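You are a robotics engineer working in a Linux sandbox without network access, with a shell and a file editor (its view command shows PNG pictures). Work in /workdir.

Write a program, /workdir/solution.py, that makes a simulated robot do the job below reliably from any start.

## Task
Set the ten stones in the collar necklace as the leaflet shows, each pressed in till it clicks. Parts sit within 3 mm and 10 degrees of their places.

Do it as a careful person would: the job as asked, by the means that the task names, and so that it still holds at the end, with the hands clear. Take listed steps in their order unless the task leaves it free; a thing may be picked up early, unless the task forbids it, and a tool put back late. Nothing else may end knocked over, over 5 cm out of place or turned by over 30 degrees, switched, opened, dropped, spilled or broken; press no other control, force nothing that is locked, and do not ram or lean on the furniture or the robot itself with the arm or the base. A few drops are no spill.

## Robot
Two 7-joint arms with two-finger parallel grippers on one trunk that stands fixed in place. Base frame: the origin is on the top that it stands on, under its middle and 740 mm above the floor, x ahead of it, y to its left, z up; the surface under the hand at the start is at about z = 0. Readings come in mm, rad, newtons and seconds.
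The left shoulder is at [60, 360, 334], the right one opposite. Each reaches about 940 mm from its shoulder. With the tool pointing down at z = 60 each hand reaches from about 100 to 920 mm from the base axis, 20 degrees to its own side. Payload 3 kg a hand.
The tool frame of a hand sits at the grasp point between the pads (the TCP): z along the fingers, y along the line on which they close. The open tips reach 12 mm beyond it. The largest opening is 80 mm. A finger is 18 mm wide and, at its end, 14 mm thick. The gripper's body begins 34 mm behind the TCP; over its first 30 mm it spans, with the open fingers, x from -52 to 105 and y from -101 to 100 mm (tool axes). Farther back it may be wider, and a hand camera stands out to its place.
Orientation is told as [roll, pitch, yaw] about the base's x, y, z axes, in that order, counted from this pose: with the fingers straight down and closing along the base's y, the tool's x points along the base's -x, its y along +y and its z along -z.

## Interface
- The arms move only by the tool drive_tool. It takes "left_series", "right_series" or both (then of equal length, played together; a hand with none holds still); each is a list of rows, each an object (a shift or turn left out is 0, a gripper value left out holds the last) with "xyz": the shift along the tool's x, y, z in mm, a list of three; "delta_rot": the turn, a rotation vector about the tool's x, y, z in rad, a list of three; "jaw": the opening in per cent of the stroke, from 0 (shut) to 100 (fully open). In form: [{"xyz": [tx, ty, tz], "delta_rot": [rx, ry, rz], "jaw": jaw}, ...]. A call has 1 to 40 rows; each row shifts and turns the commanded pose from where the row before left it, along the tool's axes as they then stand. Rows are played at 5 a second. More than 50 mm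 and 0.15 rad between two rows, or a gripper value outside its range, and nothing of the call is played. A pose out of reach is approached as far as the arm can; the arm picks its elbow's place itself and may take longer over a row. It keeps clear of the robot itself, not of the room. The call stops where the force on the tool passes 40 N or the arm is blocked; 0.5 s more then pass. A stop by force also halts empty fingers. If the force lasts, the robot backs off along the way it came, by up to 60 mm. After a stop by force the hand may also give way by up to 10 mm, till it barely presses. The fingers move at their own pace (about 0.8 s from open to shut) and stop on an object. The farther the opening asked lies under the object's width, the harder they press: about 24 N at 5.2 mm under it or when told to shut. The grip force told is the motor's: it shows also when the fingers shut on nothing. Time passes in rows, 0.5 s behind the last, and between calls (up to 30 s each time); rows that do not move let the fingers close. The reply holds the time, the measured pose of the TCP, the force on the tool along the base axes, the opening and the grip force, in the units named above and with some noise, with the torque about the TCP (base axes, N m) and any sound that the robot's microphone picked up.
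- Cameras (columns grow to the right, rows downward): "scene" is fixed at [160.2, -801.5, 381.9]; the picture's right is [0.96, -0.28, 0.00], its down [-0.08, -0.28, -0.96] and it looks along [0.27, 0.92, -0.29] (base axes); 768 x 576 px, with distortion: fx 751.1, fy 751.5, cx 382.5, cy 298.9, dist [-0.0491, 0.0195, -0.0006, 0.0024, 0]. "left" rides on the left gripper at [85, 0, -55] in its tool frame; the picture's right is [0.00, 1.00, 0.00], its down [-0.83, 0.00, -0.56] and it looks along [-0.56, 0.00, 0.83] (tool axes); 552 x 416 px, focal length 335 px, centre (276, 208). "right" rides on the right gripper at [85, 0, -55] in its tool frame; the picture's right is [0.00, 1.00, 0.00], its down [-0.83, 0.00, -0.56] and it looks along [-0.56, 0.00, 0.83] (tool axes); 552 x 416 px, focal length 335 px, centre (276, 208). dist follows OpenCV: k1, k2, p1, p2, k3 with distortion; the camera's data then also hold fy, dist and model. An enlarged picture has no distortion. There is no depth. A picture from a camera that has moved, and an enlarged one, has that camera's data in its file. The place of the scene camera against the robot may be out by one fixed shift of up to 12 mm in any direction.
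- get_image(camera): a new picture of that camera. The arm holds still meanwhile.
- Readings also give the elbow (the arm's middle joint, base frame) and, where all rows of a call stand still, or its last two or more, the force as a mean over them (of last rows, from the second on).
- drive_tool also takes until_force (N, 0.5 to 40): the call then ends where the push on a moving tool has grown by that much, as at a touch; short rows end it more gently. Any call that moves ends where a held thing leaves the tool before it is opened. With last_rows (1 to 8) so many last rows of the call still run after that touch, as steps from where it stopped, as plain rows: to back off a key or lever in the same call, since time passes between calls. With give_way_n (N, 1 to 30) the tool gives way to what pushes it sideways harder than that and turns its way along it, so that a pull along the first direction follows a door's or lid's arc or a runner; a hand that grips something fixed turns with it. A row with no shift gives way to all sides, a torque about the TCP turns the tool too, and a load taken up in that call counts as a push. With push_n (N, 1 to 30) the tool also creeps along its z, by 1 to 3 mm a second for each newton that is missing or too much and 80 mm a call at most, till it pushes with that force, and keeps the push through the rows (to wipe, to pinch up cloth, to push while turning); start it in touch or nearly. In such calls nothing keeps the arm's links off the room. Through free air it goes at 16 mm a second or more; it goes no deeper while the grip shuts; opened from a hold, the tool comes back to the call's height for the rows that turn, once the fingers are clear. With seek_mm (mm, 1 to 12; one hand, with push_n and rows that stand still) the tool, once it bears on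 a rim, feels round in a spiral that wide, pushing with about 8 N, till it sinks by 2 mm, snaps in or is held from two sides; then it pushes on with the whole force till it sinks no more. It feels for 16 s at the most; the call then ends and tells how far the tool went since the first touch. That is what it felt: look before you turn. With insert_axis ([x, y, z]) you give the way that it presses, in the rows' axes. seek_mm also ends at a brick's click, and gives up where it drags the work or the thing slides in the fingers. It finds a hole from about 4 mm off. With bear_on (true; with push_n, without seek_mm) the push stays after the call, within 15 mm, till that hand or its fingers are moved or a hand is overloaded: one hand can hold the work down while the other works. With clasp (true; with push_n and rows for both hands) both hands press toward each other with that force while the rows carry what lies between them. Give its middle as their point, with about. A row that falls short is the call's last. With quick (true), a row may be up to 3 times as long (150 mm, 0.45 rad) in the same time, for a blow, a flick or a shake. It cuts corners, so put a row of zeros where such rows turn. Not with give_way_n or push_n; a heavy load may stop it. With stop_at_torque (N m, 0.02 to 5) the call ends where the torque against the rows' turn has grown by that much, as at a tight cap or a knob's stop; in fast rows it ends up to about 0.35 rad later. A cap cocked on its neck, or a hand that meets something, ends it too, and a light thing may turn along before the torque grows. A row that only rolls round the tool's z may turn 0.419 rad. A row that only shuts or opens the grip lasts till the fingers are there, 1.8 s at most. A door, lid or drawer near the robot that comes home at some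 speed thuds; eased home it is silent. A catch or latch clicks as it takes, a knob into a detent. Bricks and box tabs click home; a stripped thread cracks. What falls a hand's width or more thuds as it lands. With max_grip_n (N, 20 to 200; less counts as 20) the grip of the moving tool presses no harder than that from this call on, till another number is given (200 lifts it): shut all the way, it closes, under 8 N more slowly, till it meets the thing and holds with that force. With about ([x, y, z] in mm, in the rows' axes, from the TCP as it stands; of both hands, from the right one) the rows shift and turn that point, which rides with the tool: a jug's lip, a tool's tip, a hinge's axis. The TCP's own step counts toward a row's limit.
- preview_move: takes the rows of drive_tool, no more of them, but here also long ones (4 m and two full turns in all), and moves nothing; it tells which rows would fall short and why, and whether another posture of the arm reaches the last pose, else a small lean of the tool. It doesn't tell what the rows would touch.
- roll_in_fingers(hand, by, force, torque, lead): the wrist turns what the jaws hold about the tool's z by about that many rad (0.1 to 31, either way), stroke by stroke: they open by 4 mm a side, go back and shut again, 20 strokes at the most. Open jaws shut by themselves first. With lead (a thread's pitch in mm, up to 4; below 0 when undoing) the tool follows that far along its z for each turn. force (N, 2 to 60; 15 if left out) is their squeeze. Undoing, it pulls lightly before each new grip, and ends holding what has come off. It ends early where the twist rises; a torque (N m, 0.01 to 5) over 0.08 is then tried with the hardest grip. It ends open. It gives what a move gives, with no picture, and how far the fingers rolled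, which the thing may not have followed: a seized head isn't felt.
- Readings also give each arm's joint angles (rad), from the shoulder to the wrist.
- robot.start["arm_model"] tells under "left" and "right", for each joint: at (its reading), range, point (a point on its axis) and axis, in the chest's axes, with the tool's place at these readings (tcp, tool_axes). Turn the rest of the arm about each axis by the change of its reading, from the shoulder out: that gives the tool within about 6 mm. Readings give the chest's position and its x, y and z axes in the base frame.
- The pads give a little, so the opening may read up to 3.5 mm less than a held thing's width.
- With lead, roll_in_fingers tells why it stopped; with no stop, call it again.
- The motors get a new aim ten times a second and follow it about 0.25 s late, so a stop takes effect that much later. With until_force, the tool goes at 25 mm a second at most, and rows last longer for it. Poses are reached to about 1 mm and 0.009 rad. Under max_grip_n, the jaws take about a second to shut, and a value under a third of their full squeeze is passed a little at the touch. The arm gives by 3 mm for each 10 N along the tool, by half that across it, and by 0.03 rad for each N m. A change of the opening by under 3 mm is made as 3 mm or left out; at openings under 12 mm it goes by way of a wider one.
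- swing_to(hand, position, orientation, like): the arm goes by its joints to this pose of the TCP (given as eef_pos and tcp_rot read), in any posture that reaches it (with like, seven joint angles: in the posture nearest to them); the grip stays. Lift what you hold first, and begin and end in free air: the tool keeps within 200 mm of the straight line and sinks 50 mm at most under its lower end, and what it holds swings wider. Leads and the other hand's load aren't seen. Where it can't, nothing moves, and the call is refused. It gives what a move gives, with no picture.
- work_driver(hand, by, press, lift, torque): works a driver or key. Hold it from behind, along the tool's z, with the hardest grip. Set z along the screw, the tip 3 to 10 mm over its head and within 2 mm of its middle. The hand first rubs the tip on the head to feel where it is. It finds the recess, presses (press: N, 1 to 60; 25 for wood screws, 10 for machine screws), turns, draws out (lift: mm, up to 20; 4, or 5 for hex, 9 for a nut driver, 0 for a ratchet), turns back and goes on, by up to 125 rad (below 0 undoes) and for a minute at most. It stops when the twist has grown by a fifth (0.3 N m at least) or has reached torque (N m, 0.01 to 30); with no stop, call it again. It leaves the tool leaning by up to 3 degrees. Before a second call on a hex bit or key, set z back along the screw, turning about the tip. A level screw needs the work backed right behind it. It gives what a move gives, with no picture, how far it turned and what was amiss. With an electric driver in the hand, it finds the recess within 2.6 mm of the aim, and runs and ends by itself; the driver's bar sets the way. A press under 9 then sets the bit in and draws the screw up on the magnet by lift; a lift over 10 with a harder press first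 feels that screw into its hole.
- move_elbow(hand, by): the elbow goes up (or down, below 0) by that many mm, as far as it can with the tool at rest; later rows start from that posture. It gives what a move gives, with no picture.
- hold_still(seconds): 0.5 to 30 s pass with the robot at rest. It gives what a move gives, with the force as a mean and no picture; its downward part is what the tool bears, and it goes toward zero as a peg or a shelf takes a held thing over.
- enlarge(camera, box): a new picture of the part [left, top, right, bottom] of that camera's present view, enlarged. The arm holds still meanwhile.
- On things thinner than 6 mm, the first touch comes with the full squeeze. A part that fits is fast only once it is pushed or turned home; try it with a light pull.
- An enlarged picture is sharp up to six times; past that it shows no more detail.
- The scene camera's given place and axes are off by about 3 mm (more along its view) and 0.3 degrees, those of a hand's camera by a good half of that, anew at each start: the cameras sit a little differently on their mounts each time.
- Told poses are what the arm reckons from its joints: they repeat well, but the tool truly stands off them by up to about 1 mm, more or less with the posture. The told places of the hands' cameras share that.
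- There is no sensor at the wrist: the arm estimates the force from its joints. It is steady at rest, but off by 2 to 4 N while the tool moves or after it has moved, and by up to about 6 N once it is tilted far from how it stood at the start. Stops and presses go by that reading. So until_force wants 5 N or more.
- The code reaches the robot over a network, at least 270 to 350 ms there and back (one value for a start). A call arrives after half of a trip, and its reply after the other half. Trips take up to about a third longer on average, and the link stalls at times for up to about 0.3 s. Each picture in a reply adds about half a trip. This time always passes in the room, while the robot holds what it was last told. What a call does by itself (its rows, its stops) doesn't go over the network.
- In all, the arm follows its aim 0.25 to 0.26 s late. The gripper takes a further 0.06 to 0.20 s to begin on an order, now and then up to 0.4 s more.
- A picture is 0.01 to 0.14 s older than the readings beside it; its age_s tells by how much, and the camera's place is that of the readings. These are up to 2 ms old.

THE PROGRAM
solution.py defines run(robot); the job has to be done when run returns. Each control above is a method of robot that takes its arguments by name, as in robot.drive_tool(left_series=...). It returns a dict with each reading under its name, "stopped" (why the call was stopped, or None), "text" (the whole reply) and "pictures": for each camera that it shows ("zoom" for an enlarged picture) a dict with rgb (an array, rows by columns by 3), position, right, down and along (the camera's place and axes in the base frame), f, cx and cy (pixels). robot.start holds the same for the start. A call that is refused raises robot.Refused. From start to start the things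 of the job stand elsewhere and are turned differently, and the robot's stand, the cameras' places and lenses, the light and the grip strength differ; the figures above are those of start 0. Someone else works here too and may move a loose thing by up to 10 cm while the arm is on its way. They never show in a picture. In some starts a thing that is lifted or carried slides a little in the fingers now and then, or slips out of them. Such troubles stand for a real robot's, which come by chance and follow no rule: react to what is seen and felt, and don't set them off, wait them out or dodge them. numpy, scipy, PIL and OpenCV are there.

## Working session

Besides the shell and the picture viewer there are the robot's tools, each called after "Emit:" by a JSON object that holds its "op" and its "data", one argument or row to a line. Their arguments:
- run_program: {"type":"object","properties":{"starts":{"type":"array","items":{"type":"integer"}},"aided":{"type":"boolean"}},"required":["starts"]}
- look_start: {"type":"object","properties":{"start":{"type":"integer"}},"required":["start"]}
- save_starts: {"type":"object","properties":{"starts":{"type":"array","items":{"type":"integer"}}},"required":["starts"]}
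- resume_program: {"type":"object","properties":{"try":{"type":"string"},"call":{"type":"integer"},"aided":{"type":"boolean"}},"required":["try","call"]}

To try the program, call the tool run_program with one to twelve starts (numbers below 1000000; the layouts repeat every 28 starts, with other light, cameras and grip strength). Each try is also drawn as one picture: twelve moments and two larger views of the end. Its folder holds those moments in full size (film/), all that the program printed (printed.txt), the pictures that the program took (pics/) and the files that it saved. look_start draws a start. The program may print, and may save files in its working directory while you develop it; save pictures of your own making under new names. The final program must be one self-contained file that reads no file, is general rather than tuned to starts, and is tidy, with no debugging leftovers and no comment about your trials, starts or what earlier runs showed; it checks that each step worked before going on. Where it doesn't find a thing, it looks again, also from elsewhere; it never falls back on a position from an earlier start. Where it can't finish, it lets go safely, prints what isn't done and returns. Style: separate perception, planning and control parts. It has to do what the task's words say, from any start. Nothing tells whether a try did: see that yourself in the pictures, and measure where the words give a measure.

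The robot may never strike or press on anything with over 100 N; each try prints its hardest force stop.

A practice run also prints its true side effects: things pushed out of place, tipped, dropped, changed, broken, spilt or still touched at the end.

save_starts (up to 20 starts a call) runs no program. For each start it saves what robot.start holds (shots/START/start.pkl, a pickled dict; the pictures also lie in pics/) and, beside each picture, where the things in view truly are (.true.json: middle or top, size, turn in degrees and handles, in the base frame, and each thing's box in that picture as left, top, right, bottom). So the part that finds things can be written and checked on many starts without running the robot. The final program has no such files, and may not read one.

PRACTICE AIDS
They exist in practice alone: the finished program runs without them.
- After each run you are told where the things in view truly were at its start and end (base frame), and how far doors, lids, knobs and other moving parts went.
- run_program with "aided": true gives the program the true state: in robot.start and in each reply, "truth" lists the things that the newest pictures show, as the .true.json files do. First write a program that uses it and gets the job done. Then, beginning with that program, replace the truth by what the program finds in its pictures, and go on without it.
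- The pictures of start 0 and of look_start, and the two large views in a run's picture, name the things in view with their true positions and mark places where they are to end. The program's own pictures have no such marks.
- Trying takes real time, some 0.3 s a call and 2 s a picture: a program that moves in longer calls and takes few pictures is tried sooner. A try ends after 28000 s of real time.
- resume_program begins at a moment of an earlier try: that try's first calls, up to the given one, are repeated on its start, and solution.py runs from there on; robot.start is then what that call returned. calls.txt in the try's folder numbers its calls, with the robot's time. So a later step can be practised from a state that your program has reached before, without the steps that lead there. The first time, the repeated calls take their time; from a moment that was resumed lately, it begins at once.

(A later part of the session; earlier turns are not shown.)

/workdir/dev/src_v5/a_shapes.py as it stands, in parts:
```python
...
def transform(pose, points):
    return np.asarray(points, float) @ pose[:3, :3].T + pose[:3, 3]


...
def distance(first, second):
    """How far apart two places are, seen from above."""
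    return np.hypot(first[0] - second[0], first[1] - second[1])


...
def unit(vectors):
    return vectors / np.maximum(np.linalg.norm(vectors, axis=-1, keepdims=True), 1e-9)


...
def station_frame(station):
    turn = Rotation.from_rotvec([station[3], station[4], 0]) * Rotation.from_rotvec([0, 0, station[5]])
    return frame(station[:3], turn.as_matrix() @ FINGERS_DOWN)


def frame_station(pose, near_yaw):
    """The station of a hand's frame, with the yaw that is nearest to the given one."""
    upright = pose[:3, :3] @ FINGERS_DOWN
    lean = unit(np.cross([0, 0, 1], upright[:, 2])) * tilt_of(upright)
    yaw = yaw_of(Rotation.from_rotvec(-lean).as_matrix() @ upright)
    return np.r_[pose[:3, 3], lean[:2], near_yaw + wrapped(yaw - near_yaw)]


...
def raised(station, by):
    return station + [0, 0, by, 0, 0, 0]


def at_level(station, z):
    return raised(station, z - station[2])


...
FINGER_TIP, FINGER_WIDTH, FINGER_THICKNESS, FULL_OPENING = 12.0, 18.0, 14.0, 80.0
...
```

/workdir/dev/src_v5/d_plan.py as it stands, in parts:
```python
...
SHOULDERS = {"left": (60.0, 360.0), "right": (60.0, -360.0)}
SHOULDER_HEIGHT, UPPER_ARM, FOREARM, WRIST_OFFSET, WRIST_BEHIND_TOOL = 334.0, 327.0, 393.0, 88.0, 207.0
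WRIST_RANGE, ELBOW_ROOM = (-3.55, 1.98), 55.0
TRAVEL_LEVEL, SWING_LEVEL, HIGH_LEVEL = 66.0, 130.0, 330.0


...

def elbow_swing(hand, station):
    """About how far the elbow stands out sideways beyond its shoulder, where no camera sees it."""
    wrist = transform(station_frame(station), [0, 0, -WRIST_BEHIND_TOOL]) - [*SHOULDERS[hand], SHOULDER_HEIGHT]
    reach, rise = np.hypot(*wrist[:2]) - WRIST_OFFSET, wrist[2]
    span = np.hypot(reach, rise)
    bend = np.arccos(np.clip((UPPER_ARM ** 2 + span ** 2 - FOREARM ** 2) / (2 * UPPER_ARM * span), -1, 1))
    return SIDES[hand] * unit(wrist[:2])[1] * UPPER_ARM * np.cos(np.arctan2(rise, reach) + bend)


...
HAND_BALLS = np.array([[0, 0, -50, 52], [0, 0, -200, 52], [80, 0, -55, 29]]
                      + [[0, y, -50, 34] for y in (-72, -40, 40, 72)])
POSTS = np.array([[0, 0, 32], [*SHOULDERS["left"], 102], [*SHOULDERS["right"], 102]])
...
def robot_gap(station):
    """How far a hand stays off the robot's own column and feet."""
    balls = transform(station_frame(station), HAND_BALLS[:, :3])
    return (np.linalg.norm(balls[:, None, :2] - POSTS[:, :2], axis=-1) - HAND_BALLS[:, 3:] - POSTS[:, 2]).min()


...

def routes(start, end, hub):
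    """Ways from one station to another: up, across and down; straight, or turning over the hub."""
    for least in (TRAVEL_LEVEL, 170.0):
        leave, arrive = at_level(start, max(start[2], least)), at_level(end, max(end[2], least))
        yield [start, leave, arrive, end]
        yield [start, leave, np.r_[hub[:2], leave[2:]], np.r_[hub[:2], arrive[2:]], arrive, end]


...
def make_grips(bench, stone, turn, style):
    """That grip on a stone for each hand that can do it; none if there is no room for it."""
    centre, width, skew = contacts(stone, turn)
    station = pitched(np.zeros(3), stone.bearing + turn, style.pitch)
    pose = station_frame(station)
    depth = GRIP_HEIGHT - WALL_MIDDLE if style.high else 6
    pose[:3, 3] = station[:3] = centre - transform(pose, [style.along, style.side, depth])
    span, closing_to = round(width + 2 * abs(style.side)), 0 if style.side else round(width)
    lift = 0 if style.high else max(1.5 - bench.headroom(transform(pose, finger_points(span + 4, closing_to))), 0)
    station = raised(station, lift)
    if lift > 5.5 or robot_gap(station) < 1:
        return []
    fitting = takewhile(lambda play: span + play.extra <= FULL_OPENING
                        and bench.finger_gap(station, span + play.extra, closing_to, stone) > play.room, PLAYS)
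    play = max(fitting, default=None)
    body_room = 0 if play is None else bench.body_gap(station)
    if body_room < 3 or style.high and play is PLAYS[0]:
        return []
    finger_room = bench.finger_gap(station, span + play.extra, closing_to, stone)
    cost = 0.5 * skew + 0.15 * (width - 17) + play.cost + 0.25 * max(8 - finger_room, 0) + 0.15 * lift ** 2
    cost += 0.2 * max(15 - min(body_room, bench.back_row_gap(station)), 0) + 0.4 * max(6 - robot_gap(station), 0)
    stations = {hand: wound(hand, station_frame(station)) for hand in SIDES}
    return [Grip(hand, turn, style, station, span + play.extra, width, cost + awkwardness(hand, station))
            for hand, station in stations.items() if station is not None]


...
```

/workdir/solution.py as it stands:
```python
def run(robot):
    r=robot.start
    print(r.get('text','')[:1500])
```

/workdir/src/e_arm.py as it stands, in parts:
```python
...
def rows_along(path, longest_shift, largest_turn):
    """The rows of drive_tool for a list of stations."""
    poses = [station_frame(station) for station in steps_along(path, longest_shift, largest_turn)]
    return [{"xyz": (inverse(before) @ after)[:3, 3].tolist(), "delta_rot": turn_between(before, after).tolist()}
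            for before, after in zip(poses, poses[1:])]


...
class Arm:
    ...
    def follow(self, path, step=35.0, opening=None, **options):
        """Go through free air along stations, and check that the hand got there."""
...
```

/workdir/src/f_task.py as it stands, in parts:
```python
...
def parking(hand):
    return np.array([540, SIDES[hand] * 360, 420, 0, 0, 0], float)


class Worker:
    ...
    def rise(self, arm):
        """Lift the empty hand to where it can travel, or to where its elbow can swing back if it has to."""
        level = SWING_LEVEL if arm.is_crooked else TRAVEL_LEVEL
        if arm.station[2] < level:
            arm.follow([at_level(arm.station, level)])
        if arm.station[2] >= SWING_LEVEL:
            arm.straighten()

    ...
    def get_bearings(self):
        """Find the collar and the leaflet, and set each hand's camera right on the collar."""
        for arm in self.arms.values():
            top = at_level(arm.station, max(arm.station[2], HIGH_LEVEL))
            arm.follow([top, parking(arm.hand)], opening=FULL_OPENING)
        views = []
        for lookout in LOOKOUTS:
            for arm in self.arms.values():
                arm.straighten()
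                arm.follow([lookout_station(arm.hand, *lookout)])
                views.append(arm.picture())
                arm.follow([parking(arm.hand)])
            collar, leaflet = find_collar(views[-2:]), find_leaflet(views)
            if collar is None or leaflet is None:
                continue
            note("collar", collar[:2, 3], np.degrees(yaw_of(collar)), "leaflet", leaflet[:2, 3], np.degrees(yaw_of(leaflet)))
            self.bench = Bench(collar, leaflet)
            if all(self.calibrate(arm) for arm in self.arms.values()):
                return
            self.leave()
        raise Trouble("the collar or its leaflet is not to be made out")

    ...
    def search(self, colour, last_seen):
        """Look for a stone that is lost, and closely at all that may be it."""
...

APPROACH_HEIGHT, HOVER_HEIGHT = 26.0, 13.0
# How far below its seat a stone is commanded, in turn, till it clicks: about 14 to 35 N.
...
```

```bash
cd /workdir; cat src/a_shapes.py; cat dev/rec.py dev/calls.py
```

```text
"""Set the ten stones of the collar necklace as its leaflet shows.

The hand cameras find the collar, the leaflet's stand and the stones. Each stone is picked up,
measured in the fingers, lowered into its bezel and pressed till it clicks.

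Lengths are in mm, angles in rad, forces in N. A "frame" is a 4x4 matrix. A "station" is a pose of
a hand written as [x, y, z, lean about x, lean about y, yaw], with a yaw that does not wrap.
"""
from collections import namedtuple
from contextlib import suppress
from dataclasses import dataclass, replace
from functools import lru_cache
from itertools import islice, product, takewhile

import cv2
import numpy as np
from scipy.optimize import least_squares
from scipy.spatial import ConvexHull
from scipy.spatial.transform import Rotation


class Trouble(Exception):
    """A step did not work."""


class DeadEnd(Trouble):
    """No stone of the colour that is needed is known to lie where a hand can get at it."""


# ======================================================================================
# Geometry
# ======================================================================================

FINGERS_DOWN = np.diag([-1.0, 1.0, -1.0])


def frame(position=(0, 0, 0), turn=(0, 0, 0)):
    """A frame from a position and a rotation vector or matrix."""
    result = np.eye(4)
    result[:3, :3] = turn if np.ndim(turn) == 2 else Rotation.from_rotvec(turn).as_matrix()
    result[:3, 3] = position
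    return result


def flat_frame(x, y, z, yaw):
    return frame((x, y, z), (0, 0, yaw))


def inverse(pose):
    return frame(-pose[:3, :3].T @ pose[:3, 3], pose[:3, :3].T)


def transform(pose, points):
    return np.asarray(points, float) @ pose[:3, :3].T + pose[:3, 3]


def nudged(pose, change):
    """The frame shifted and turned about its own origin, along the axes that it is given in."""
    return frame(pose[:3, 3] + change[:3], Rotation.from_rotvec(change[3:]).as_matrix() @ pose[:3, :3])


def turn_between(first, second):
    return Rotation.from_matrix(first[:3, :3].T @ second[:3, :3]).as_rotvec()


def yaw_of(pose):
    return np.arctan2(pose[1, 0], pose[0, 0])


def tilt_of(pose):
    return np.arccos(np.clip(pose[2, 2], -1, 1))


def wrapped(angle, period=2 * np.pi):
    return (angle + period / 2) % period - period / 2


def distance(first, second):
    """How far apart two places are, seen from above."""
    return np.hypot(first[0] - second[0], first[1] - second[1])


def heading(angle):
    return np.stack([np.cos(angle), np.sin(angle)], -1)


def unit(vectors):
    return vectors / np.maximum(np.linalg.norm(vectors, axis=-1, keepdims=True), 1e-9)


def at_height(points, z):
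    return np.column_stack([points, np.full(len(points), float(z))])


def side_normals(polygon):
    """The outward normals of an anticlockwise polygon's sides."""
    return unit(np.roll(polygon, -1, 0) - polygon)[:, ::-1] * [1, -1]


def grown(polygon, margin):
    """A convex, anticlockwise polygon with each side moved outward."""
    after = side_normals(polygon)
    before = np.roll(after, 1, 0)
    return polygon + margin * (after + before) / (1 + (after * before).sum(1))[:, None]


def rectangle(x0, x1, y0, y1):
    return np.array([[x0, y0], [x1, y0], [x1, y1], [x0, y1]], float)


def ring_pieces(inner, outer, first, last):
    """Four-sided pieces that make up the part of a ring between two angles, in degrees."""
    out = heading(np.radians(np.linspace(first, last, int((last - first) / 14) + 2)))
    return [np.array([inner * a, outer * a, outer * b, inner * b]) for a, b in zip(out, out[1:])]


def both_sides(parts):
    """Polygons with their heights, and their mirror images in the x axis."""
    return parts + [(polygon[::-1] * [1, -1], top) for polygon, top in parts]


def station_frame(station):
    turn = Rotation.from_rotvec([station[3], station[4], 0]) * Rotation.from_rotvec([0, 0, station[5]])
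    return frame(station[:3], turn.as_matrix() @ FINGERS_DOWN)


def frame_station(pose, near_yaw):
    """The station of a hand's frame, with the yaw that is nearest to the given one."""
    upright = pose[:3, :3] @ FINGERS_DOWN
    lean = unit(np.cross([0, 0, 1], upright[:, 2])) * tilt_of(upright)
    yaw = yaw_of(Rotation.from_rotvec(-lean).as_matrix() @ upright)
    return np.r_[pose[:3, 3], lean[:2], near_yaw + wrapped(yaw - near_yaw)]


def pitched(position, yaw, pitch):
    """The station of a hand that leans about its closing line; above 0 its camera's side goes up."""
    return np.r_[position, pitch * heading(yaw + np.pi / 2), yaw]


def raised(station, by):
    return station + [0, 0, by, 0, 0, 0]


def at_level(station, z):
    return raised(station, z - station[2])


# ======================================================================================
# The parts, and where the leaflet puts them
# ======================================================================================

STONE_FOOT, STONE_SEAM, STONE_GIRDLE, STONE_SHOULDER, STONE_TOP = 1.0, 6.4, 11.67, 14.15, 16.0


class Cut:
    """A stone's shape: a gold foot under a coloured gem. Its origin is under the foot."""

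    def __init__(self, outline, symmetry, centre=0.0, table=(0.53, 15.4)):
        self.outline = np.array(outline, float)
        self.symmetry = symmetry
        self.middle = np.array([centre, 0, STONE_TOP / 2])
        gem, centre = grown(self.outline, -0.2), self.middle[:2]
        self.foot = at_height(self.outline, STONE_FOOT)
        self.seam, self.girdle = at_height(gem, STONE_SEAM), at_height(gem, STONE_GIRDLE)
        shoulder = at_height(centre + ((gem + np.roll(gem, 1, 0)) / 2 - centre) * 0.835, STONE_SHOULDER)
        self.table = at_height(centre + (gem - centre) * table[0], table[1])
        self.gem = ConvexHull(np.vstack([self.seam, self.girdle, shoulder, self.table]))
        self.body = ConvexHull(np.vstack([self.foot, self.girdle, shoulder, self.table]))


_DOZEN = heading(np.arange(12) * np.pi / 6)
ROUND = Cut(8.5 * _DOZEN, 12)
OVAL = Cut(_DOZEN * [14, 10.5], 2)
SQUARE = Cut([[9, -6], [9, 6], [6, 9], [-6, 9], [-9, 6], [-9, -6], [-6, -9], [6, -9]], 4,
             table=(0.555, 15.8))
PEAR = Cut(np.vstack([[[18.5, -1.2], [18.5, 1.2]], 9.5 * _DOZEN[2:11]]), 1, centre=4.1)
CUTS = {"purple": PEAR, "red": OVAL, "green": SQUARE, "pink": ROUND, "yellow": ROUND, "blue": ROUND}

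# The collar's frame lies on the bench under the middle of the neck; x points to the neck's opening.
PAD_TOP, BEZEL_FLOOR, PLATE_TOP, BEZEL_RIM = 20.0, 23.0, 22.6, 27.0
PAD = rectangle(-159, 89, -118, 118)
NECK_RADIUS, PLATE_RADIUS = 66.0, 101.0
BEZEL_WALL, BEZEL_MOUTH, BEZEL_OUTSIDE, CHAMFER_DEPTH = 0.6, 1.55, 2.9, 1.35
LEAFLET_WIDTH, LEAFLET_HEIGHT, LEAFLET_SLOPE = 420.0, 265.0, np.radians(63)


@dataclass(frozen=True)
class Bezel:
    colour: str
    x: float
    y: float

    @property
    def cut(self):
        return CUTS[self.colour]

    @property
    def seat(self):
        """The frame of a stone that is set here, in the collar's frame."""
        return frame((self.x, self.y, BEZEL_FLOOR))

    def seats(self, collar):
        """All the frames, in the base frame, in which its stone fits."""
        count = self.cut.symmetry
        return [collar @ self.seat @ flat_frame(0, 0, 0, 2 * np.pi * k / count) for k in range(count)]

    def outline(self, margin):
        return grown(self.cut.outline, margin) + [self.x, self.y]

    def __str__(self):
        side = "left" if self.y > 0 else "right" if self.y < 0 else "middle"
        return f"{side} {self.colour} stone"


# In the order of the leaflet's steps; pairs by their distance from the neck's middle and their angle.
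BEZELS = [Bezel("purple", -138.0, 0.0), Bezel("red", -88.0, 0.0)] + [
    Bezel(colour, -radius * np.cos(np.radians(degrees)), side * radius * np.sin(np.radians(degrees)))
    for colour, radius, degrees in [("pink", 123, 17), ("green", 88, 25), ("yellow", 88, 72), ("blue", 88, 49)]
    for side in (1, -1)]

# The collar and what holds it, as outlines with their heights.
PLATE = both_sides([(piece, PLATE_TOP) for piece in ring_pieces(NECK_RADIUS, PLATE_RADIUS, 95, 180)]
                   + [(np.array([[-86.0, 0], [-86, 52], [-127, 34], [-132, 0]]), PLATE_TOP)])
RIMS = [(bezel.outline(BEZEL_OUTSIDE), BEZEL_RIM) for bezel in BEZELS]
BAND = both_sides([(piece, 24.0) for piece in ring_pieces(68, 72.6, 13, 97)] + [(4 * _DOZEN + [68.1, 15.6], 28.0)])
CLAMPS = both_sides([(rectangle(23, 35, 54, 90), 26.5), (5.5 * _DOZEN + [29, 81.6], 30.0)])
PAD_BRACKETS = both_sides([(rectangle(52, 77, 118, 140), 6.5), (5.5 * _DOZEN + [64.5, 128.5], 10.0)])

# The hand, in its tool frame.
FINGER_TIP, FINGER_WIDTH, FINGER_THICKNESS, FULL_OPENING = 12.0, 18.0, 14.0, 80.0
CAMERA_IN_TOOL = frame((85, 0, -55), unit(np.array([[0, 1, 0], [-0.827, 0, -0.562], [-0.562, 0, 0.827]])).T)


@dataclass(eq=False)
class Stone:
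    """A loose stone, as last seen. One that stands is upright on the bench or the bare pad."""
    colour: str
    pose: np.ndarray
    stands: bool = True

    @property
    def cut(self):
        return CUTS[self.colour]

    @property
    def middle(self):
        return transform(self.pose, self.cut.middle)

    @property
    def corners(self):
        return transform(self.pose, np.vstack([at_height(self.cut.outline, 0), self.cut.gem.points]))

    @property
    def bearing(self):
        """The way that it leans, seen from above; its yaw if it hardly does."""
        x, y, z = self.pose[:3, 2]
        return yaw_of(self.pose) if abs(z) > 0.97 else np.arctan2(y, x)



# ---- development only
import pickle as _pk, time as _time, traceback as _tb
_LOG=[];_T=[0,0,0,0]
def note(*a):
    print(f"[{_T[0]:3d} {_T[1]:5.0f}]",*a)
class _Rec:
    def __init__(s,r): s._r=r;s.start=r.start;s.Refused=r.Refused;s._last=r.start
    def __getattr__(s,n):
        def f(**k):
            r=getattr(s._r,n)(**k)
            if n!='preview_move': _T[0]+=1
            if 't' in r: _T[1]=r['t'];s._last={a:b for a,b in r.items() if a!='pictures'}
            if 'left_elbow' in r:
                _T[2]=max(_T[2],r['left_elbow'][1]);_T[3]=min(_T[3],r['right_elbow'][1])
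                if r['left_elbow'][1]>440: note('ELBOW',r['left_elbow'],r['left_eef_pos'],r['left_joint angles'])
            if r.get('stopped') or r.get('heard'): note('   >>',r.get('stopped') or '',r.get('heard',''))
            if n=='preview_move' and 'short' in r['text']: note('   pv',r['text'][10:110])
            for c,p in (r.get('pictures') or {}).items():
                _LOG.append(dict(n=_T[0],cam=k.get('camera'),pic={a:(b if a!='rgb' else cv2.imencode('.png',b)[1]) for a,b in p.items()},reading={a:b for a,b in s._last.items() if a not in('pictures','text')},truth=r.get('truth'),who=[f.name for f in _tb.extract_stack()][-5:-1]))
            return r
        return f
_CALLS=[]
_vi=View.__init__
def _vinit(s,*a): _vi(s,*a);s.idx=len(_LOG)-1
View.__init__=_vinit
def _wrap(name):
    fn=globals()[name]
    def g(*a,**k):
        out=fn(*a,**k)
        if name=='measure_fallen': _CALLS.append(dict(fn=name,pics=[v.idx for v in a[0]],poses=[v.pose for v in a[0]],gaps=[v.gap for v in a[0]],collars=[v.collar for v in a[0]],args=a[1:],out=out))
        elif isinstance(a[0],View): _CALLS.append(dict(fn=name,pic=a[0].idx,pose=a[0].pose,gap=a[0].gap,collar=a[0].collar,args=[x if isinstance(x,(str,float,int,list,tuple,np.ndarray)) and not(isinstance(x,list) and x and isinstance(x[0],Bezel)) else BEZELS.index(x) if isinstance(x,Bezel) else (x.colour,x.pose.copy()) if isinstance(x,Stone) else None for x in a[1:]],out=out.pose if isinstance(out,Stone) else out))
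        return out
    globals()[name]=g
for _n in ('measure_standing','measure_held','refit_collar','is_seated','measure_fallen'):
    if _n in globals(): _wrap(_n)
_run=run
def run(robot):
    np.set_printoptions(suppress=True,linewidth=200)
    t0=_time.time();c0=_time.process_time()
    try: _run(_Rec(robot))
    except Exception: print(_tb.format_exc())
    finally:
        _pk.dump(dict(log=_LOG,calls=_CALLS),open('log.pkl','wb'))
        print('elbows',_T[2],_T[3]);print('#'*2600,'real',round(_time.time()-t0),'cpu',round(_time.process_time()-c0))
import sys
L=[l.split() for l in open(sys.argv[1]+'/calls.txt')]
out=[];t0=0
for n,t,_,k in (l[:4] for l in L):
    t=float(t)
    c={'drive_tool':'d','enlarge':'Z','get_image':'G','preview_move':'p','swing_to':'s'}[k]
    out.append(f'{c}{t-t0:.1f}' if c=='d' else f'[{n}{c}]' if c in 'ZG' else c);t0=t
print(' '.join(out[int(sys.argv[2]):int(sys.argv[3])]))
```

```bash
cd /workdir; python3 dev/calls.py runs/039_start564 205 228; cat runs/039_start564/printed.txt | head -20; ls runs/039_start564
```

```text
d1.1 d1.8 d1.8 d1.5 d1.6 d2.3 d1.4 [213Z] p d3.0 d1.9 s d1.1 d1.9 s d1.1 d1.9 s d1.1 d1.9 s d1.1 d1.8
left green stone: the right hand did not get to its place
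left green stone: the right hand did not get to its place
left green stone: the right hand did not get to its place
left green stone: the right hand did not get to its place
left green stone: the right hand did not get to its place
left green stone: the right hand did not get to its place
left green stone: the right hand did not get to its place
left green stone: the right hand did not get to its place
left green stone: the right hand did not get to its place
left green stone: the right hand did not get to its place
left green stone: the right hand did not get to its place
left green stone: the right hand did not get to its place
left green stone: the right hand did not get to its place
left green stone: the right hand did not get to its place
right green stone: the right hand did not get to its place
right green stone: the right hand did not get to its place
right green stone: the right hand did not get to its place
right green stone: the right hand did not get to its place
right green stone: the right hand did not get to its place
right green stone: the right hand did not get to its place
calls.txt
film
film.png
pics
printed.txt
solution.py
```

Emit:
{"op": "resume_program", "data": {
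  "try": "039_start564",
  "call": 215
}}

```text
start 564: the program ran to its end; ended at 266 s after 0 calls; force stops 0; side effects: none; picture: runs/040_start564/film.png
truly, at the start (base frame, mm): oval stone middle [95.0, -45.0, 8.0], turned -48.0 degrees; pear stone middle [398.0, 287.0, 8.0], turned -54.0 degrees; square stone middle [68.0, 184.0, 8.0], turned -36.0 degrees; round stone middle [157.0, -144.0, 8.0], turned 52.0 degrees; round stone middle [473.0, 74.0, 8.0], turned 161.0 degrees; round stone middle [418.0, -223.0, 8.0], turned -108.0 degrees; square stone middle [378.0, -178.0, 8.0], turned 128.0 degrees; round stone middle [452.0, 232.0, 8.0], turned -37.0 degrees; round stone middle [296.0, -145.0, 8.0], turned 48.0 degrees; round stone middle [328.0, 203.0, 8.0], turned 51.0 degrees; leaflet middle [605.0, 54.0, 133.0], turned -89.0 degrees; sealed paste carton middle [640.0, 410.0, 45.0], turned -86.0 degrees
truly, at the end (base frame, mm): square stone middle [68.0, 184.0, 8.0], turned -36.0 degrees; round stone middle [473.0, 74.0, 8.0], turned 161.0 degrees; round stone middle [452.0, 232.0, 8.0], turned -37.0 degrees; sealed paste carton middle [640.0, 410.0, 45.0], turned -86.0 degrees
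t: 265.6
left_eef_pos: [539.7, 359.8, 419.7]
left_tcp_rot: [-0.002, -0.002, -0.002]
left_ft_force: [1.7, 0.1, 0.2]
left_wrist_torque: [-0.1, 0.12, 0.01]
left_finger_gap: 21.1
left_finger_force: 0.0
left_joint angles: [0.251, -0.262, -0.227, 2.122, -0.058, 1.274, 0.047]
left_elbow: [60.9, 378.9, 660.0]
right_eef_pos: [68.1, 181.7, 66.2]
right_tcp_rot: [0.001, 0.003, 1.71]
right_ft_force: [3.7, -0.2, 0.7]
right_wrist_torque: [-0.05, 0.31, 0.17]
right_finger_gap: 35.3
right_finger_force: 0.1
right_joint angles: [1.131, 0.492, 0.391, 2.222, -0.386, 0.494, 0.115]
right_elbow: [124.0, -151.0, 576.0]
right hand out of reach, approached as far as the arm can: row 11 (row 11: the arm would meet the other arm; short by 3.0 mm and 0.017 rad)
right joints allow a turn about the tool's z of: [0.349, -0.698]
chest position: [-0.1, 0.1, 334.0]
chest axes: [[1.0, 0.0, 0.0], [0.0, 1.0, 0.0], [0.0, 0.0, 1.0]]
```

Emit:
{"op": "resume_program", "data": {
  "try": "039_start564",
  "call": 214
}}

```text
start 564: the program ran to its end; ended at 263 s after 0 calls; force stops 0; side effects: none; picture: runs/041_start564/film.png
truly, at the start (base frame, mm): oval stone middle [95.0, -45.0, 8.0], turned -48.0 degrees; pear stone middle [398.0, 287.0, 8.0], turned -54.0 degrees; square stone middle [68.0, 184.0, 8.0], turned -36.0 degrees; round stone middle [157.0, -144.0, 8.0], turned 52.0 degrees; round stone middle [473.0, 74.0, 8.0], turned 161.0 degrees; round stone middle [418.0, -223.0, 8.0], turned -108.0 degrees; square stone middle [378.0, -178.0, 8.0], turned 128.0 degrees; round stone middle [452.0, 232.0, 8.0], turned -37.0 degrees; round stone middle [296.0, -145.0, 8.0], turned 48.0 degrees; round stone middle [328.0, 203.0, 8.0], turned 51.0 degrees; leaflet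 middle [605.0, 54.0, 133.0], turned -89.0 degrees; sealed paste carton middle [640.0, 410.0, 45.0], turned -86.0 degrees
truly, at the end (base frame, mm): oval stone middle [257.0, 10.0, 31.0], turned 90.0 degrees; pear stone middle [211.0, 10.0, 31.0], turned -90.0 degrees; square stone middle [68.0, 184.0, 8.0], turned -36.0 degrees; round stone middle [157.0, -144.0, 8.0], turned 52.0 degrees; round stone middle [473.0, 74.0, 8.0], turned 161.0 degrees; round stone middle [227.0, -26.0, 31.0], turned -120.0 degrees; round stone middle [452.0, 232.0, 8.0], turned -37.0 degrees; round stone middle [296.0, -145.0, 8.0], turned 48.0 degrees; round stone middle [227.0, 46.0, 31.0], turned 90.0 degrees; leaflet middle [605.0, 54.0, 133.0], turned -89.0 degrees; sealed paste carton middle [640.0, 410.0, 45.0], turned -86.0 degrees
every row is in reach
```

Emit:
{"op": "resume_program", "data": {
  "try": "039_start564",
  "call": 219
}}

```text
start 564: the program ran to its end; ended at 272 s after 0 calls; force stops 0; side effects: none; picture: runs/042_start564/film.png
truly, at the start (base frame, mm): oval stone middle [95.0, -45.0, 8.0], turned -48.0 degrees; pear stone middle [398.0, 287.0, 8.0], turned -54.0 degrees; square stone middle [68.0, 184.0, 8.0], turned -36.0 degrees; round stone middle [157.0, -144.0, 8.0], turned 52.0 degrees; round stone middle [473.0, 74.0, 8.0], turned 161.0 degrees; round stone middle [418.0, -223.0, 8.0], turned -108.0 degrees; square stone middle [378.0, -178.0, 8.0], turned 128.0 degrees; round stone middle [452.0, 232.0, 8.0], turned -37.0 degrees; round stone middle [296.0, -145.0, 8.0], turned 48.0 degrees; round stone middle [328.0, 203.0, 8.0], turned 51.0 degrees; leaflet middle [605.0, 54.0, 133.0], turned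 -89.0 degrees; sealed paste carton middle [640.0, 410.0, 45.0], turned -86.0 degrees
truly, at the end (base frame, mm): square stone middle [68.0, 184.0, 8.0], turned -36.0 degrees; round stone middle [473.0, 74.0, 8.0], turned 161.0 degrees; round stone middle [452.0, 232.0, 8.0], turned -37.0 degrees; sealed paste carton middle [640.0, 410.0, 45.0], turned -86.0 degrees
t: 271.5
left_eef_pos: [539.7, 359.8, 419.7]
left_tcp_rot: [-0.004, -0.002, -0.002]
left_ft_force: [1.7, 0.2, 0.2]
left_mean force: [1.57, 0.18, 0.18]
left_wrist_torque: [-0.1, 0.11, 0.01]
left_finger_gap: 21.1
left_finger_force: 0.0
left_joint angles: [0.251, -0.262, -0.227, 2.122, -0.058, 1.274, 0.047]
left_elbow: [60.9, 379.1, 660.1]
right_eef_pos: [68.2, 181.4, 66.4]
right_tcp_rot: [0.003, 0.002, 1.707]
right_ft_force: [3.8, 0.4, 0.5]
right_mean force: [3.78, 0.48, 0.49]
right_wrist_torque: [-0.12, 0.26, 0.14]
right_finger_gap: 35.3
right_finger_force: 0.1
right_joint angles: [1.131, 0.492, 0.391, 2.225, -0.384, 0.49, 0.117]
right_elbow: [123.9, -151.1, 577.0]
right joints allow a turn about the tool's z of: [0.175, -0.698]
chest position: [-0.1, 0.1, 334.0]
chest axes: [[1.0, 0.0, 0.0], [0.0, 1.0, 0.0], [0.0, 0.0, 1.0]]
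```

Emit:
{"op": "resume_program", "data": {
  "try": "039_start564",
  "call": 218
}}

```text
start 564: the program ran to its end; ended at 270 s after 0 calls; force stops 0; side effects: none; picture: runs/043_start564/film.png
truly, at the start (base frame, mm): oval stone middle [95.0, -45.0, 8.0], turned -48.0 degrees; pear stone middle [398.0, 287.0, 8.0], turned -54.0 degrees; square stone middle [68.0, 184.0, 8.0], turned -36.0 degrees; round stone middle [157.0, -144.0, 8.0], turned 52.0 degrees; round stone middle [473.0, 74.0, 8.0], turned 161.0 degrees; round stone middle [418.0, -223.0, 8.0], turned -108.0 degrees; square stone middle [378.0, -178.0, 8.0], turned 128.0 degrees; round stone middle [452.0, 232.0, 8.0], turned -37.0 degrees; round stone middle [296.0, -145.0, 8.0], turned 48.0 degrees; round stone middle [328.0, 203.0, 8.0], turned 51.0 degrees; leaflet middle [605.0, 54.0, 133.0], turned -89.0 degrees; sealed paste carton middle [640.0, 410.0, 45.0], turned -86.0 degrees
truly, at the end (base frame, mm): square stone middle [68.0, 184.0, 8.0], turned -36.0 degrees; round stone middle [473.0, 74.0, 8.0], turned 161.0 degrees; round stone middle [452.0, 232.0, 8.0], turned -37.0 degrees; sealed paste carton middle [640.0, 410.0, 45.0], turned -86.0 degrees
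t: 269.6
left_eef_pos: [539.7, 359.8, 419.7]
left_tcp_rot: [-0.004, -0.002, -0.002]
left_ft_force: [1.6, 0.2, 0.3]
left_wrist_torque: [-0.12, 0.11, 0.01]
left_finger_gap: 21.1
left_finger_force: 0.0
left_joint angles: [0.25, -0.262, -0.227, 2.122, -0.058, 1.274, 0.047]
left_elbow: [60.9, 378.9, 660.0]
right_eef_pos: [68.3, 181.7, 66.5]
right_tcp_rot: [0.003, 0.001, 1.707]
right_ft_force: [3.8, 0.4, 0.4]
right_wrist_torque: [-0.11, 0.26, 0.14]
right_finger_gap: 35.3
right_finger_force: 0.1
right_joint angles: [1.131, 0.492, 0.391, 2.225, -0.384, 0.49, 0.115]
right_elbow: [124.0, -151.0, 577.0]
right hand out of reach, approached as far as the arm can: row 1 (row 1: the arm would meet the other arm; short by 32.0 mm and 0.0 rad)
right joints allow a turn about the tool's z of: [0.175, -0.698]
chest position: [-0.1, 0.1, 334.0]
chest axes: [[1.0, 0.0, 0.0], [0.0, 1.0, 0.0], [0.0, 0.0, 1.0]]
```

```bash
cd /workdir; sed -n 210,222p runs/039_start564/calls.txt | cut -c1-250; python3 dev/calls.py runs/039_start565 258 275; sed -n 262,272p runs/039_start565/calls.txt | cut -c1-200; cat runs/039_start565/printed.txt
```

```text
210 257.9 s drive_tool
211 260.2 s drive_tool
212 261.6 s drive_tool
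213 262.0 s enlarge
214 262.6 s preview_move
215 265.6 s drive_tool
216 267.5 s drive_tool
217 268.5 s swing_to
218 269.6 s drive_tool
219 271.5 s drive_tool
220 272.5 s swing_to
221 273.6 s drive_tool
222 275.5 s drive_tool
d1.3 p d2.0 d2.2 p d5.1 [265Z] [266G] p d1.0 d1.9 d1.1 p d5.8 [273Z] [274G] p
262 317.1 s drive_tool
263 317.4 s preview_move
264 322.5 s drive_tool
265 322.8 s enlarge
266 323.2 s get_image
267 323.6 s preview_move
268 324.6 s drive_tool
269 326.5 s drive_tool
270 327.6 s drive_tool
271 328.0 s preview_move
272 333.8 s drive_tool
left green stone: the stone is no longer where it was
left green stone: the right hand stopped in row 4 (right hand): the arm was blocked (arm near the robot's body); the commanded pose is now the measured one
All ten stones are set.
```

```bash
cd /workdir; cat > dev/x8.py <<'EOF'

def run(robot):
    import re
    np.set_printoptions(suppress=True,linewidth=200,precision=1)
    class A(Arm):
        def __init__(s,robot,hand):
            s.robot,s.hand=robot,hand; s.reading=robot.start; s.station=frame_station(s.pose,1.7); s.clicks=0
    arm=A(robot,'right')
    print(arm.station, list(robot.start.keys())[:40])
    def pv(path):
        rows=rows_along([arm.station]+path,150,0.6)
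        t=robot.preview_move(right_series=rows)['text']
        return t[:200]
    s0=arm.station.copy()
    for dx,dy in [(0,0),(0,-4),(0,-8),(0,-12),(0,-16),(0,-20),(0,-25),(0,-30),(0,-40),(0,-60),(30,0),(60,0),(90,0)]:
        a=s0+[dx,dy,0,0,0,0]
        out=[]
        for z in (90,130,200,330):
            t=pv([a,at_level(a,z)])
            m=re.search(r'\(row \d+: ([^;]*); short by (\S+)',t)
            out.append('ok' if 'short' not in t else (m[1][-12:]+' '+m[2]) if m else t)
        print(dx,dy,round(distance(a,SHOULDERS['left'])),out)
    for z in (66,55,45,30,19):
        a=at_level(s0,z)
        print(z,pv([a,a+[0,60,0,0,0,0]]))
EOF
cat src/[a-f]_*.py dev/x8.py | grep -v '^ *note(' > solution.py
```

```text
(no output)
```

Emit:
{"op": "resume_program", "data": {
  "try": "039_start564",
  "call": 219
}}

```text
start 564: the program ran to its end; ended at 291 s after 57 calls; force stops 0; side effects: none; picture: runs/044_start564/film.png
truly, at the start (base frame, mm): oval stone middle [95.0, -45.0, 8.0], turned -48.0 degrees; pear stone middle [398.0, 287.0, 8.0], turned -54.0 degrees; square stone middle [68.0, 184.0, 8.0], turned -36.0 degrees; round stone middle [157.0, -144.0, 8.0], turned 52.0 degrees; round stone middle [473.0, 74.0, 8.0], turned 161.0 degrees; round stone middle [418.0, -223.0, 8.0], turned -108.0 degrees; square stone middle [378.0, -178.0, 8.0], turned 128.0 degrees; round stone middle [452.0, 232.0, 8.0], turned -37.0 degrees; round stone middle [296.0, -145.0, 8.0], turned 48.0 degrees; round stone middle [328.0, 203.0, 8.0], turned 51.0 degrees; leaflet middle [605.0, 54.0, 133.0], turned -89.0 degrees; sealed paste carton middle [640.0, 410.0, 45.0], turned -86.0 degrees
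truly, at the end (base frame, mm): square stone middle [68.0, 184.0, 8.0], turned -36.0 degrees; round stone middle [473.0, 74.0, 8.0], turned 161.0 degrees; round stone middle [452.0, 232.0, 8.0], turned -37.0 degrees; sealed paste carton middle [640.0, 410.0, 45.0], turned -86.0 degrees
[ 68.2 181.4  66.4  -0.    0.    1.7] ['stopped', 'text', 't', 'left_eef_pos', 'left_tcp_rot', 'left_ft_force', 'left_mean force', 'left_wrist_torque', 'left_finger_gap', 'left_finger_force', 'left_joint angles', 'left_elbow', 'right_eef_pos', 'right_tcp_rot', 'right_ft_force', 'right_mean force', 'right_wrist_torque', 'right_finger_gap', 'right_finger_force', 'right_joint angles', 'right_elbow', "right joints allow a turn about the tool's z of", 'chest position', 'chest axes', 'pictures', 'arm_model']
0 0 179 ['he other arm 24.0', 'he other arm 64.0', 'he other arm 134.0', 'he other arm 132.0']
0 -4 183 ['he other arm 12.0', 'he other arm 52.0', 'he other arm 121.0', 'he other arm 119.0']
0 -8 187 ['ok', 'he other arm 21.0', 'he other arm 89.0', 'he other arm 88.0']
0 -12 191 ['ok', 'ok', 'ok', 'he other arm 92.0']
0 -16 195 ['ok', 'ok', 'ok', 'he other arm 82.0']
0 -20 199 ['ok', 'ok', 'ok', 'he other arm 63.0']
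0 -25 204 ['ok', 'ok', 'ok', 'ok']
0 -30 209 ['ok', 'ok', 'ok', 'ok']
0 -40 219 ['ok', 'ok', 'ok', 'ok']
0 -60 239 ['ok', 'ok', "robot's body 22.0", "robot's body 21.0"]
30 0 183 ['ok', 'ok', 'ok', 'he other arm 91.0']
60 0 191 ['ok', 'ok', 'ok', 'ok']
90 0 204 ['ok', 'ok', 'ok', 'ok']
66 right hand would fall short: row 2 (row 2: the arm would meet the other arm; short by 60.0 mm and 0.0 rad; no clear posture reaches the last pose from here)
55 right hand would fall short: row 2 (row 2: the arm would meet the other arm; short by 56.0 mm and 0.0 rad; no clear posture reaches the last pose from here)
45 right hand would fall short: row 2 (row 2: the arm would meet the other arm; short by 50.0 mm and 0.0 rad; no clear posture reaches the last pose from here)
30 right hand would fall short: row 2 (row 2: the arm would meet the other arm; short by 37.0 mm and 0.0 rad; no clear posture reaches the last pose from here)
19 right hand would fall short: row 2 (row 2: the arm would meet the robot's body; short by 37.0 mm and 0.0 rad; no clear posture reaches the last pose from here)
```

```bash
cd /workdir; cat > solution.py <<'EOF'
def run(robot):
    print(robot.start.get('text','')[:1500])
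EOF
ls runs/039_start565/film; sed -n 255,270p runs/039_start565/calls.txt | tr '\n' ';'
```

```text
00_0s.png
01_23s.png
02_58s.png
03_79s.png
04_113s.png
05_144s.png
06_207s.png
07_256s.png
08_358s.png
09_443s.png
10_580s.png
11_611s.png
255 310.1 s drive_tool;256 310.4 s enlarge;257 310.9 s get_image;258 311.3 s enlarge;259 312.6 s drive_tool;260 312.9 s preview_move;261 314.9 s drive_tool;262 317.1 s drive_tool;263 317.4 s preview_move;264 322.5 s drive_tool;265 322.8 s enlarge;266 323.2 s get_image;267 323.6 s preview_move;268 324.6 s drive_tool;269 326.5 s drive_tool;270 327.6 s drive_tool;
```

Emit:
{"op": "resume_program", "data": {
  "try": "039_start565",
  "call": 269
}}

```text
start 565: the program ran to its end; ended at 327 s after 0 calls; force stops 0; side effects: none; picture: runs/045_start565/film.png
truly, at the start (base frame, mm): oval stone middle [374.0, -157.0, 8.0], turned -69.0 degrees; pear stone middle [464.0, -38.0, 8.0], turned 54.0 degrees; square stone middle [353.0, 173.0, 8.0], turned -10.0 degrees; round stone middle [127.0, -232.0, 8.0], turned -164.0 degrees; round stone middle [374.0, 224.0, 8.0], turned -36.0 degrees; round stone middle [234.0, -151.0, 8.0], turned 105.0 degrees; square stone middle [129.0, -44.0, 8.0], turned 68.0 degrees; round stone middle [237.0, 291.0, 8.0], turned -70.0 degrees; round stone middle [285.0, -178.0, 8.0], turned -143.0 degrees; round stone middle [336.0, 307.0, 8.0], turned -144.0 degrees; leaflet middle [604.0, -8.0, 133.0], turned -89.0 degrees; sealed paste carton middle [640.0, 410.0, 45.0], turned -86.0 degrees
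truly, at the end (base frame, mm): oval stone middle [257.0, 10.0, 31.0], turned -90.0 degrees; pear stone middle [211.0, 10.0, 31.0], turned -90.0 degrees; square stone middle [423.0, 201.0, 8.0], turned 6.0 degrees; round stone middle [374.0, 224.0, 8.0], turned -36.0 degrees; square stone middle [129.0, -44.0, 8.0], turned 68.0 degrees; round stone middle [237.0, 291.0, 8.0], turned -70.0 degrees; round stone middle [285.0, -178.0, 8.0], turned -143.0 degrees; round stone middle [227.0, -26.0, 31.0], turned 150.0 degrees; sealed paste carton middle [640.0, 410.0, 45.0], turned -86.0 degrees
t: 326.5
left_eef_pos: [539.6, 360.0, 419.5]
left_tcp_rot: [0.0, -0.004, -0.003]
left_ft_force: [-0.5, -1.4, -0.1]
left_wrist_torque: [0.19, -0.05, -0.26]
left_finger_gap: 35.2
left_finger_force: 0.0
left_joint angles: [-0.03, -0.257, 0.028, 2.128, 0.007, 1.267, -0.01]
left_elbow: [60.0, 358.0, 661.0]
right_eef_pos: [128.3, -45.4, 32.6]
right_tcp_rot: [0.002, 0.002, 1.965]
right_ft_force: [-0.6, 1.4, 1.5]
right_wrist_torque: [-0.13, 0.1, -0.01]
right_finger_gap: 35.2
right_finger_force: 0.1
right_joint angles: [1.662, 0.244, -0.119, 2.868, 0.721, 0.045, -1.141]
right_elbow: [56.0, -203.8, 621.1]
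right joints allow a turn about the tool's z of: [0.0, -3.84]
chest position: [-0.0, -0.0, 334.0]
chest axes: [[1.0, 0.0, 0.0], [0.0, 1.0, 0.0], [0.0, 0.0, 1.0]]
stops so far: 1
stopped in row 4 (right hand): the arm was blocked (arm near the robot's body); the commanded pose is now the measured one
```

```bash
cd /workdir; cp -r src dev/src_v6; python3 - <<'EOF'
import re
p='src/d_plan.py'; s=open(p).read()
def rep(a,b):
    global s
    assert s.count(a)==1,a
    s=s.replace(a,b)
rep("""WRIST_RANGE, ELBOW_ROOM = (-3.55, 1.98), 55.0
TRAVEL_LEVEL, SWING_LEVEL, HIGH_LEVEL = 66.0, 130.0, 330.0
""","""WRIST_RANGE, ELBOW_ROOM, SHOULDER_ROOM = (-3.55, 1.98), 55.0, 190.0
LOW_LEVEL, TRAVEL_LEVEL, SWING_LEVEL, HIGH_LEVEL = 45.0, 66.0, 130.0, 330.0
APPROACH_HEIGHT = 26.0
""")
rep('''def elbow_swing(hand, station):
    """About how far the elbow stands out sideways beyond its shoulder, where no camera sees it."""
    wrist = transform(station_frame(station), [0, 0, -WRIST_BEHIND_TOOL]) - [*SHOULDERS[hand], SHOULDER_HEIGHT]
''','''def wrist_place(station):
    return transform(station_frame(station), [0, 0, -WRIST_BEHIND_TOOL])


def elbow_swing(hand, station):
    """About how far the elbow stands out sideways beyond its shoulder, where no camera sees it."""
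    wrist = wrist_place(station) - [*SHOULDERS[hand], SHOULDER_HEIGHT]
''')
rep('''    """How far a hand stays off the robot's own column and feet."""
    balls = transform(station_frame(station), HAND_BALLS[:, :3])
    return (np.linalg.norm(balls[:, None, :2] - POSTS[:, :2], axis=-1) - HAND_BALLS[:, 3:] - POSTS[:, 2]).min()
''','''    """How far a hand stays off the robot's own column and feet, and its wrist off the shoulders."""
    balls, wrist = transform(station_frame(station), HAND_BALLS[:, :3]), wrist_place(station)
    off_posts = np.linalg.norm(balls[:, None, :2] - POSTS[:, :2], axis=-1) - HAND_BALLS[:, 3:] - POSTS[:, 2]
    beside = min(distance(wrist, shoulder) for shoulder in SHOULDERS.values())
    return min(off_posts.min(), np.hypot(beside, max(SHOULDER_HEIGHT - wrist[2], 0)) - SHOULDER_ROOM)
''')
rep('''def routes(start, end, hub):
    """Ways from one station to another: up, across and down; straight, or turning over the hub."""
    for least in (TRAVEL_LEVEL, 170.0):
        leave, arrive = at_level(start, max(start[2], least)), at_level(end, max(end[2], least))
        yield [start, leave, arrive, end]
        yield [start, leave, np.r_[hub[:2], leave[2:]], np.r_[hub[:2], arrive[2:]], arrive, end]
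''','''def way_up(station, level):
    """A way from a station up to at least a level. It bends away from a shoulder that is near."""
    top = at_least(station, level)
    for shoulder in SHOULDERS.values():
        away = wrist_place(top)[:2] - shoulder
        lacking = SHOULDER_ROOM + 15 - np.linalg.norm(away)
        if lacking > 0:
            return [station, at_least(station, LOW_LEVEL), np.r_[top[:2] + lacking * unit(away), top[2:]]]
    return [station, top]


def routes(start, end, hub):
    """Ways from one station to another: up, across and down; straight, or turning over the hub."""
    for level in (TRAVEL_LEVEL, 170.0):
        up, down = way_up(start, level), way_up(end, level)[::-1]
        yield up + down
        yield up + [np.r_[hub[:2], up[-1][2:]], np.r_[hub[:2], down[0][2:]]] + down
''')
rep('''    station = raised(station, lift)
    if lift > 5.5 or robot_gap(station) < 1:
        return []
''','''    station = raised(station, lift)
    robot_room = robot_gap(raised(station, APPROACH_HEIGHT))
    if lift > 5.5 or robot_room < 1:
        return []
''')
rep("0.4 * max(6 - robot_gap(station), 0)","0.4 * max(6 - robot_room, 0)")
open(p,'w').write(s)

p='src/a_shapes.py'; s=open(p).read()
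rep('''    return raised(station, z - station[2])
''','''    return raised(station, z - station[2])


def at_least(station, z):
    return at_level(station, max(station[2], z))
''')
open(p,'w').write(s)

p='src/f_task.py'; s=open(p).read()
rep('''        level = SWING_LEVEL if arm.is_crooked else TRAVEL_LEVEL
        if arm.station[2] < level:
            arm.follow([at_level(arm.station, level)])
''','''        levels = (SWING_LEVEL, TRAVEL_LEVEL) if arm.is_crooked else (TRAVEL_LEVEL,)
        ways = (way_up(arm.station, level) for level in levels if level > arm.station[2] + 4)
        path = next(filter(arm.can_follow, ways), None)
        if path is not None:
            arm.follow(path[1:])
''')
rep('''            top = at_level(arm.station, max(arm.station[2], HIGH_LEVEL))
            arm.follow([top, parking(arm.hand)], opening=FULL_OPENING)
''','''            arm.follow([at_least(arm.station, HIGH_LEVEL), parking(arm.hand)], opening=FULL_OPENING)
''')
rep("APPROACH_HEIGHT, HOVER_HEIGHT = 26.0, 13.0","HOVER_HEIGHT = 13.0")
open(p,'w').write(s)
EOF
grep -n "SWING_LEVEL" src/*.py; sh dev/build.sh; head -30 dev/o11.py
```

```text
src/d_plan.py:11:LOW_LEVEL, TRAVEL_LEVEL, SWING_LEVEL, HIGH_LEVEL = 45.0, 66.0, 130.0, 330.0
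src/f_task.py:54:            if turned > 0.3 and station[2] >= SWING_LEVEL and self.bench.body_gap(station) > 15:
src/f_task.py:63:        levels = (SWING_LEVEL, TRAVEL_LEVEL) if arm.is_crooked else (TRAVEL_LEVEL,)
src/f_task.py:68:        if arm.station[2] >= SWING_LEVEL:
from viz import *
from solution import *
import time
S.note=lambda *a: None
st=pickle.load(open('/workdir/shots/13/start.pkl','rb'))
K={h:S.Kinematics(st,h) for h in S.SIDES}
R_=pickle.load(open('rest.pkl','rb'));bad=[];T=0;costs=[]
for i,(k,kind,pose) in enumerate(R_):
    col=flat_frame([345,395][i//10%2],[-40,10,60][i//20%3],0,0)
    b=Bench(col,flat_frame(col[0,3]+160,col[1,3],0,0));b.filled=BEZELS[:k]
    s=Stone(BEZELS[k].colour,col@pose,False);b.record(s)
    t=time.time()
    g=next((g for g in plan_grips(b,s,BEZELS[k]) if K[g.hand].posture(g.station) is not None),None)
    t=time.time()-t;T+=t
    if g is None: bad.append(i);print(i,kind,BEZELS[k],transform(pose,s.cut.middle).round(),round(np.degrees(tilt_of(pose))),round(np.degrees(s.bearing)),round(t,1))
    else: costs.append(g.cost)
print(len(bad),'of',len(R_),T,np.percentile(costs,[10,50,75,90,97]))
```

```bash
cd /workdir; sed -i 's/if level > arm.station\[2\] + 4)/if level > arm.station[2])/' src/f_task.py; sh dev/build.sh; cd dev; timeout 550 python3 o11.py | tail -3
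```

```text
357 edge right yellow stone [  42. -130.    8.] 91 -84 3.4
358 edge left blue stone [  43. -129.    8.] 91 -74 3.4
13 of 400 250.26610779762268 [ 1.033  6.346 15.473 22.31  35.877]
```

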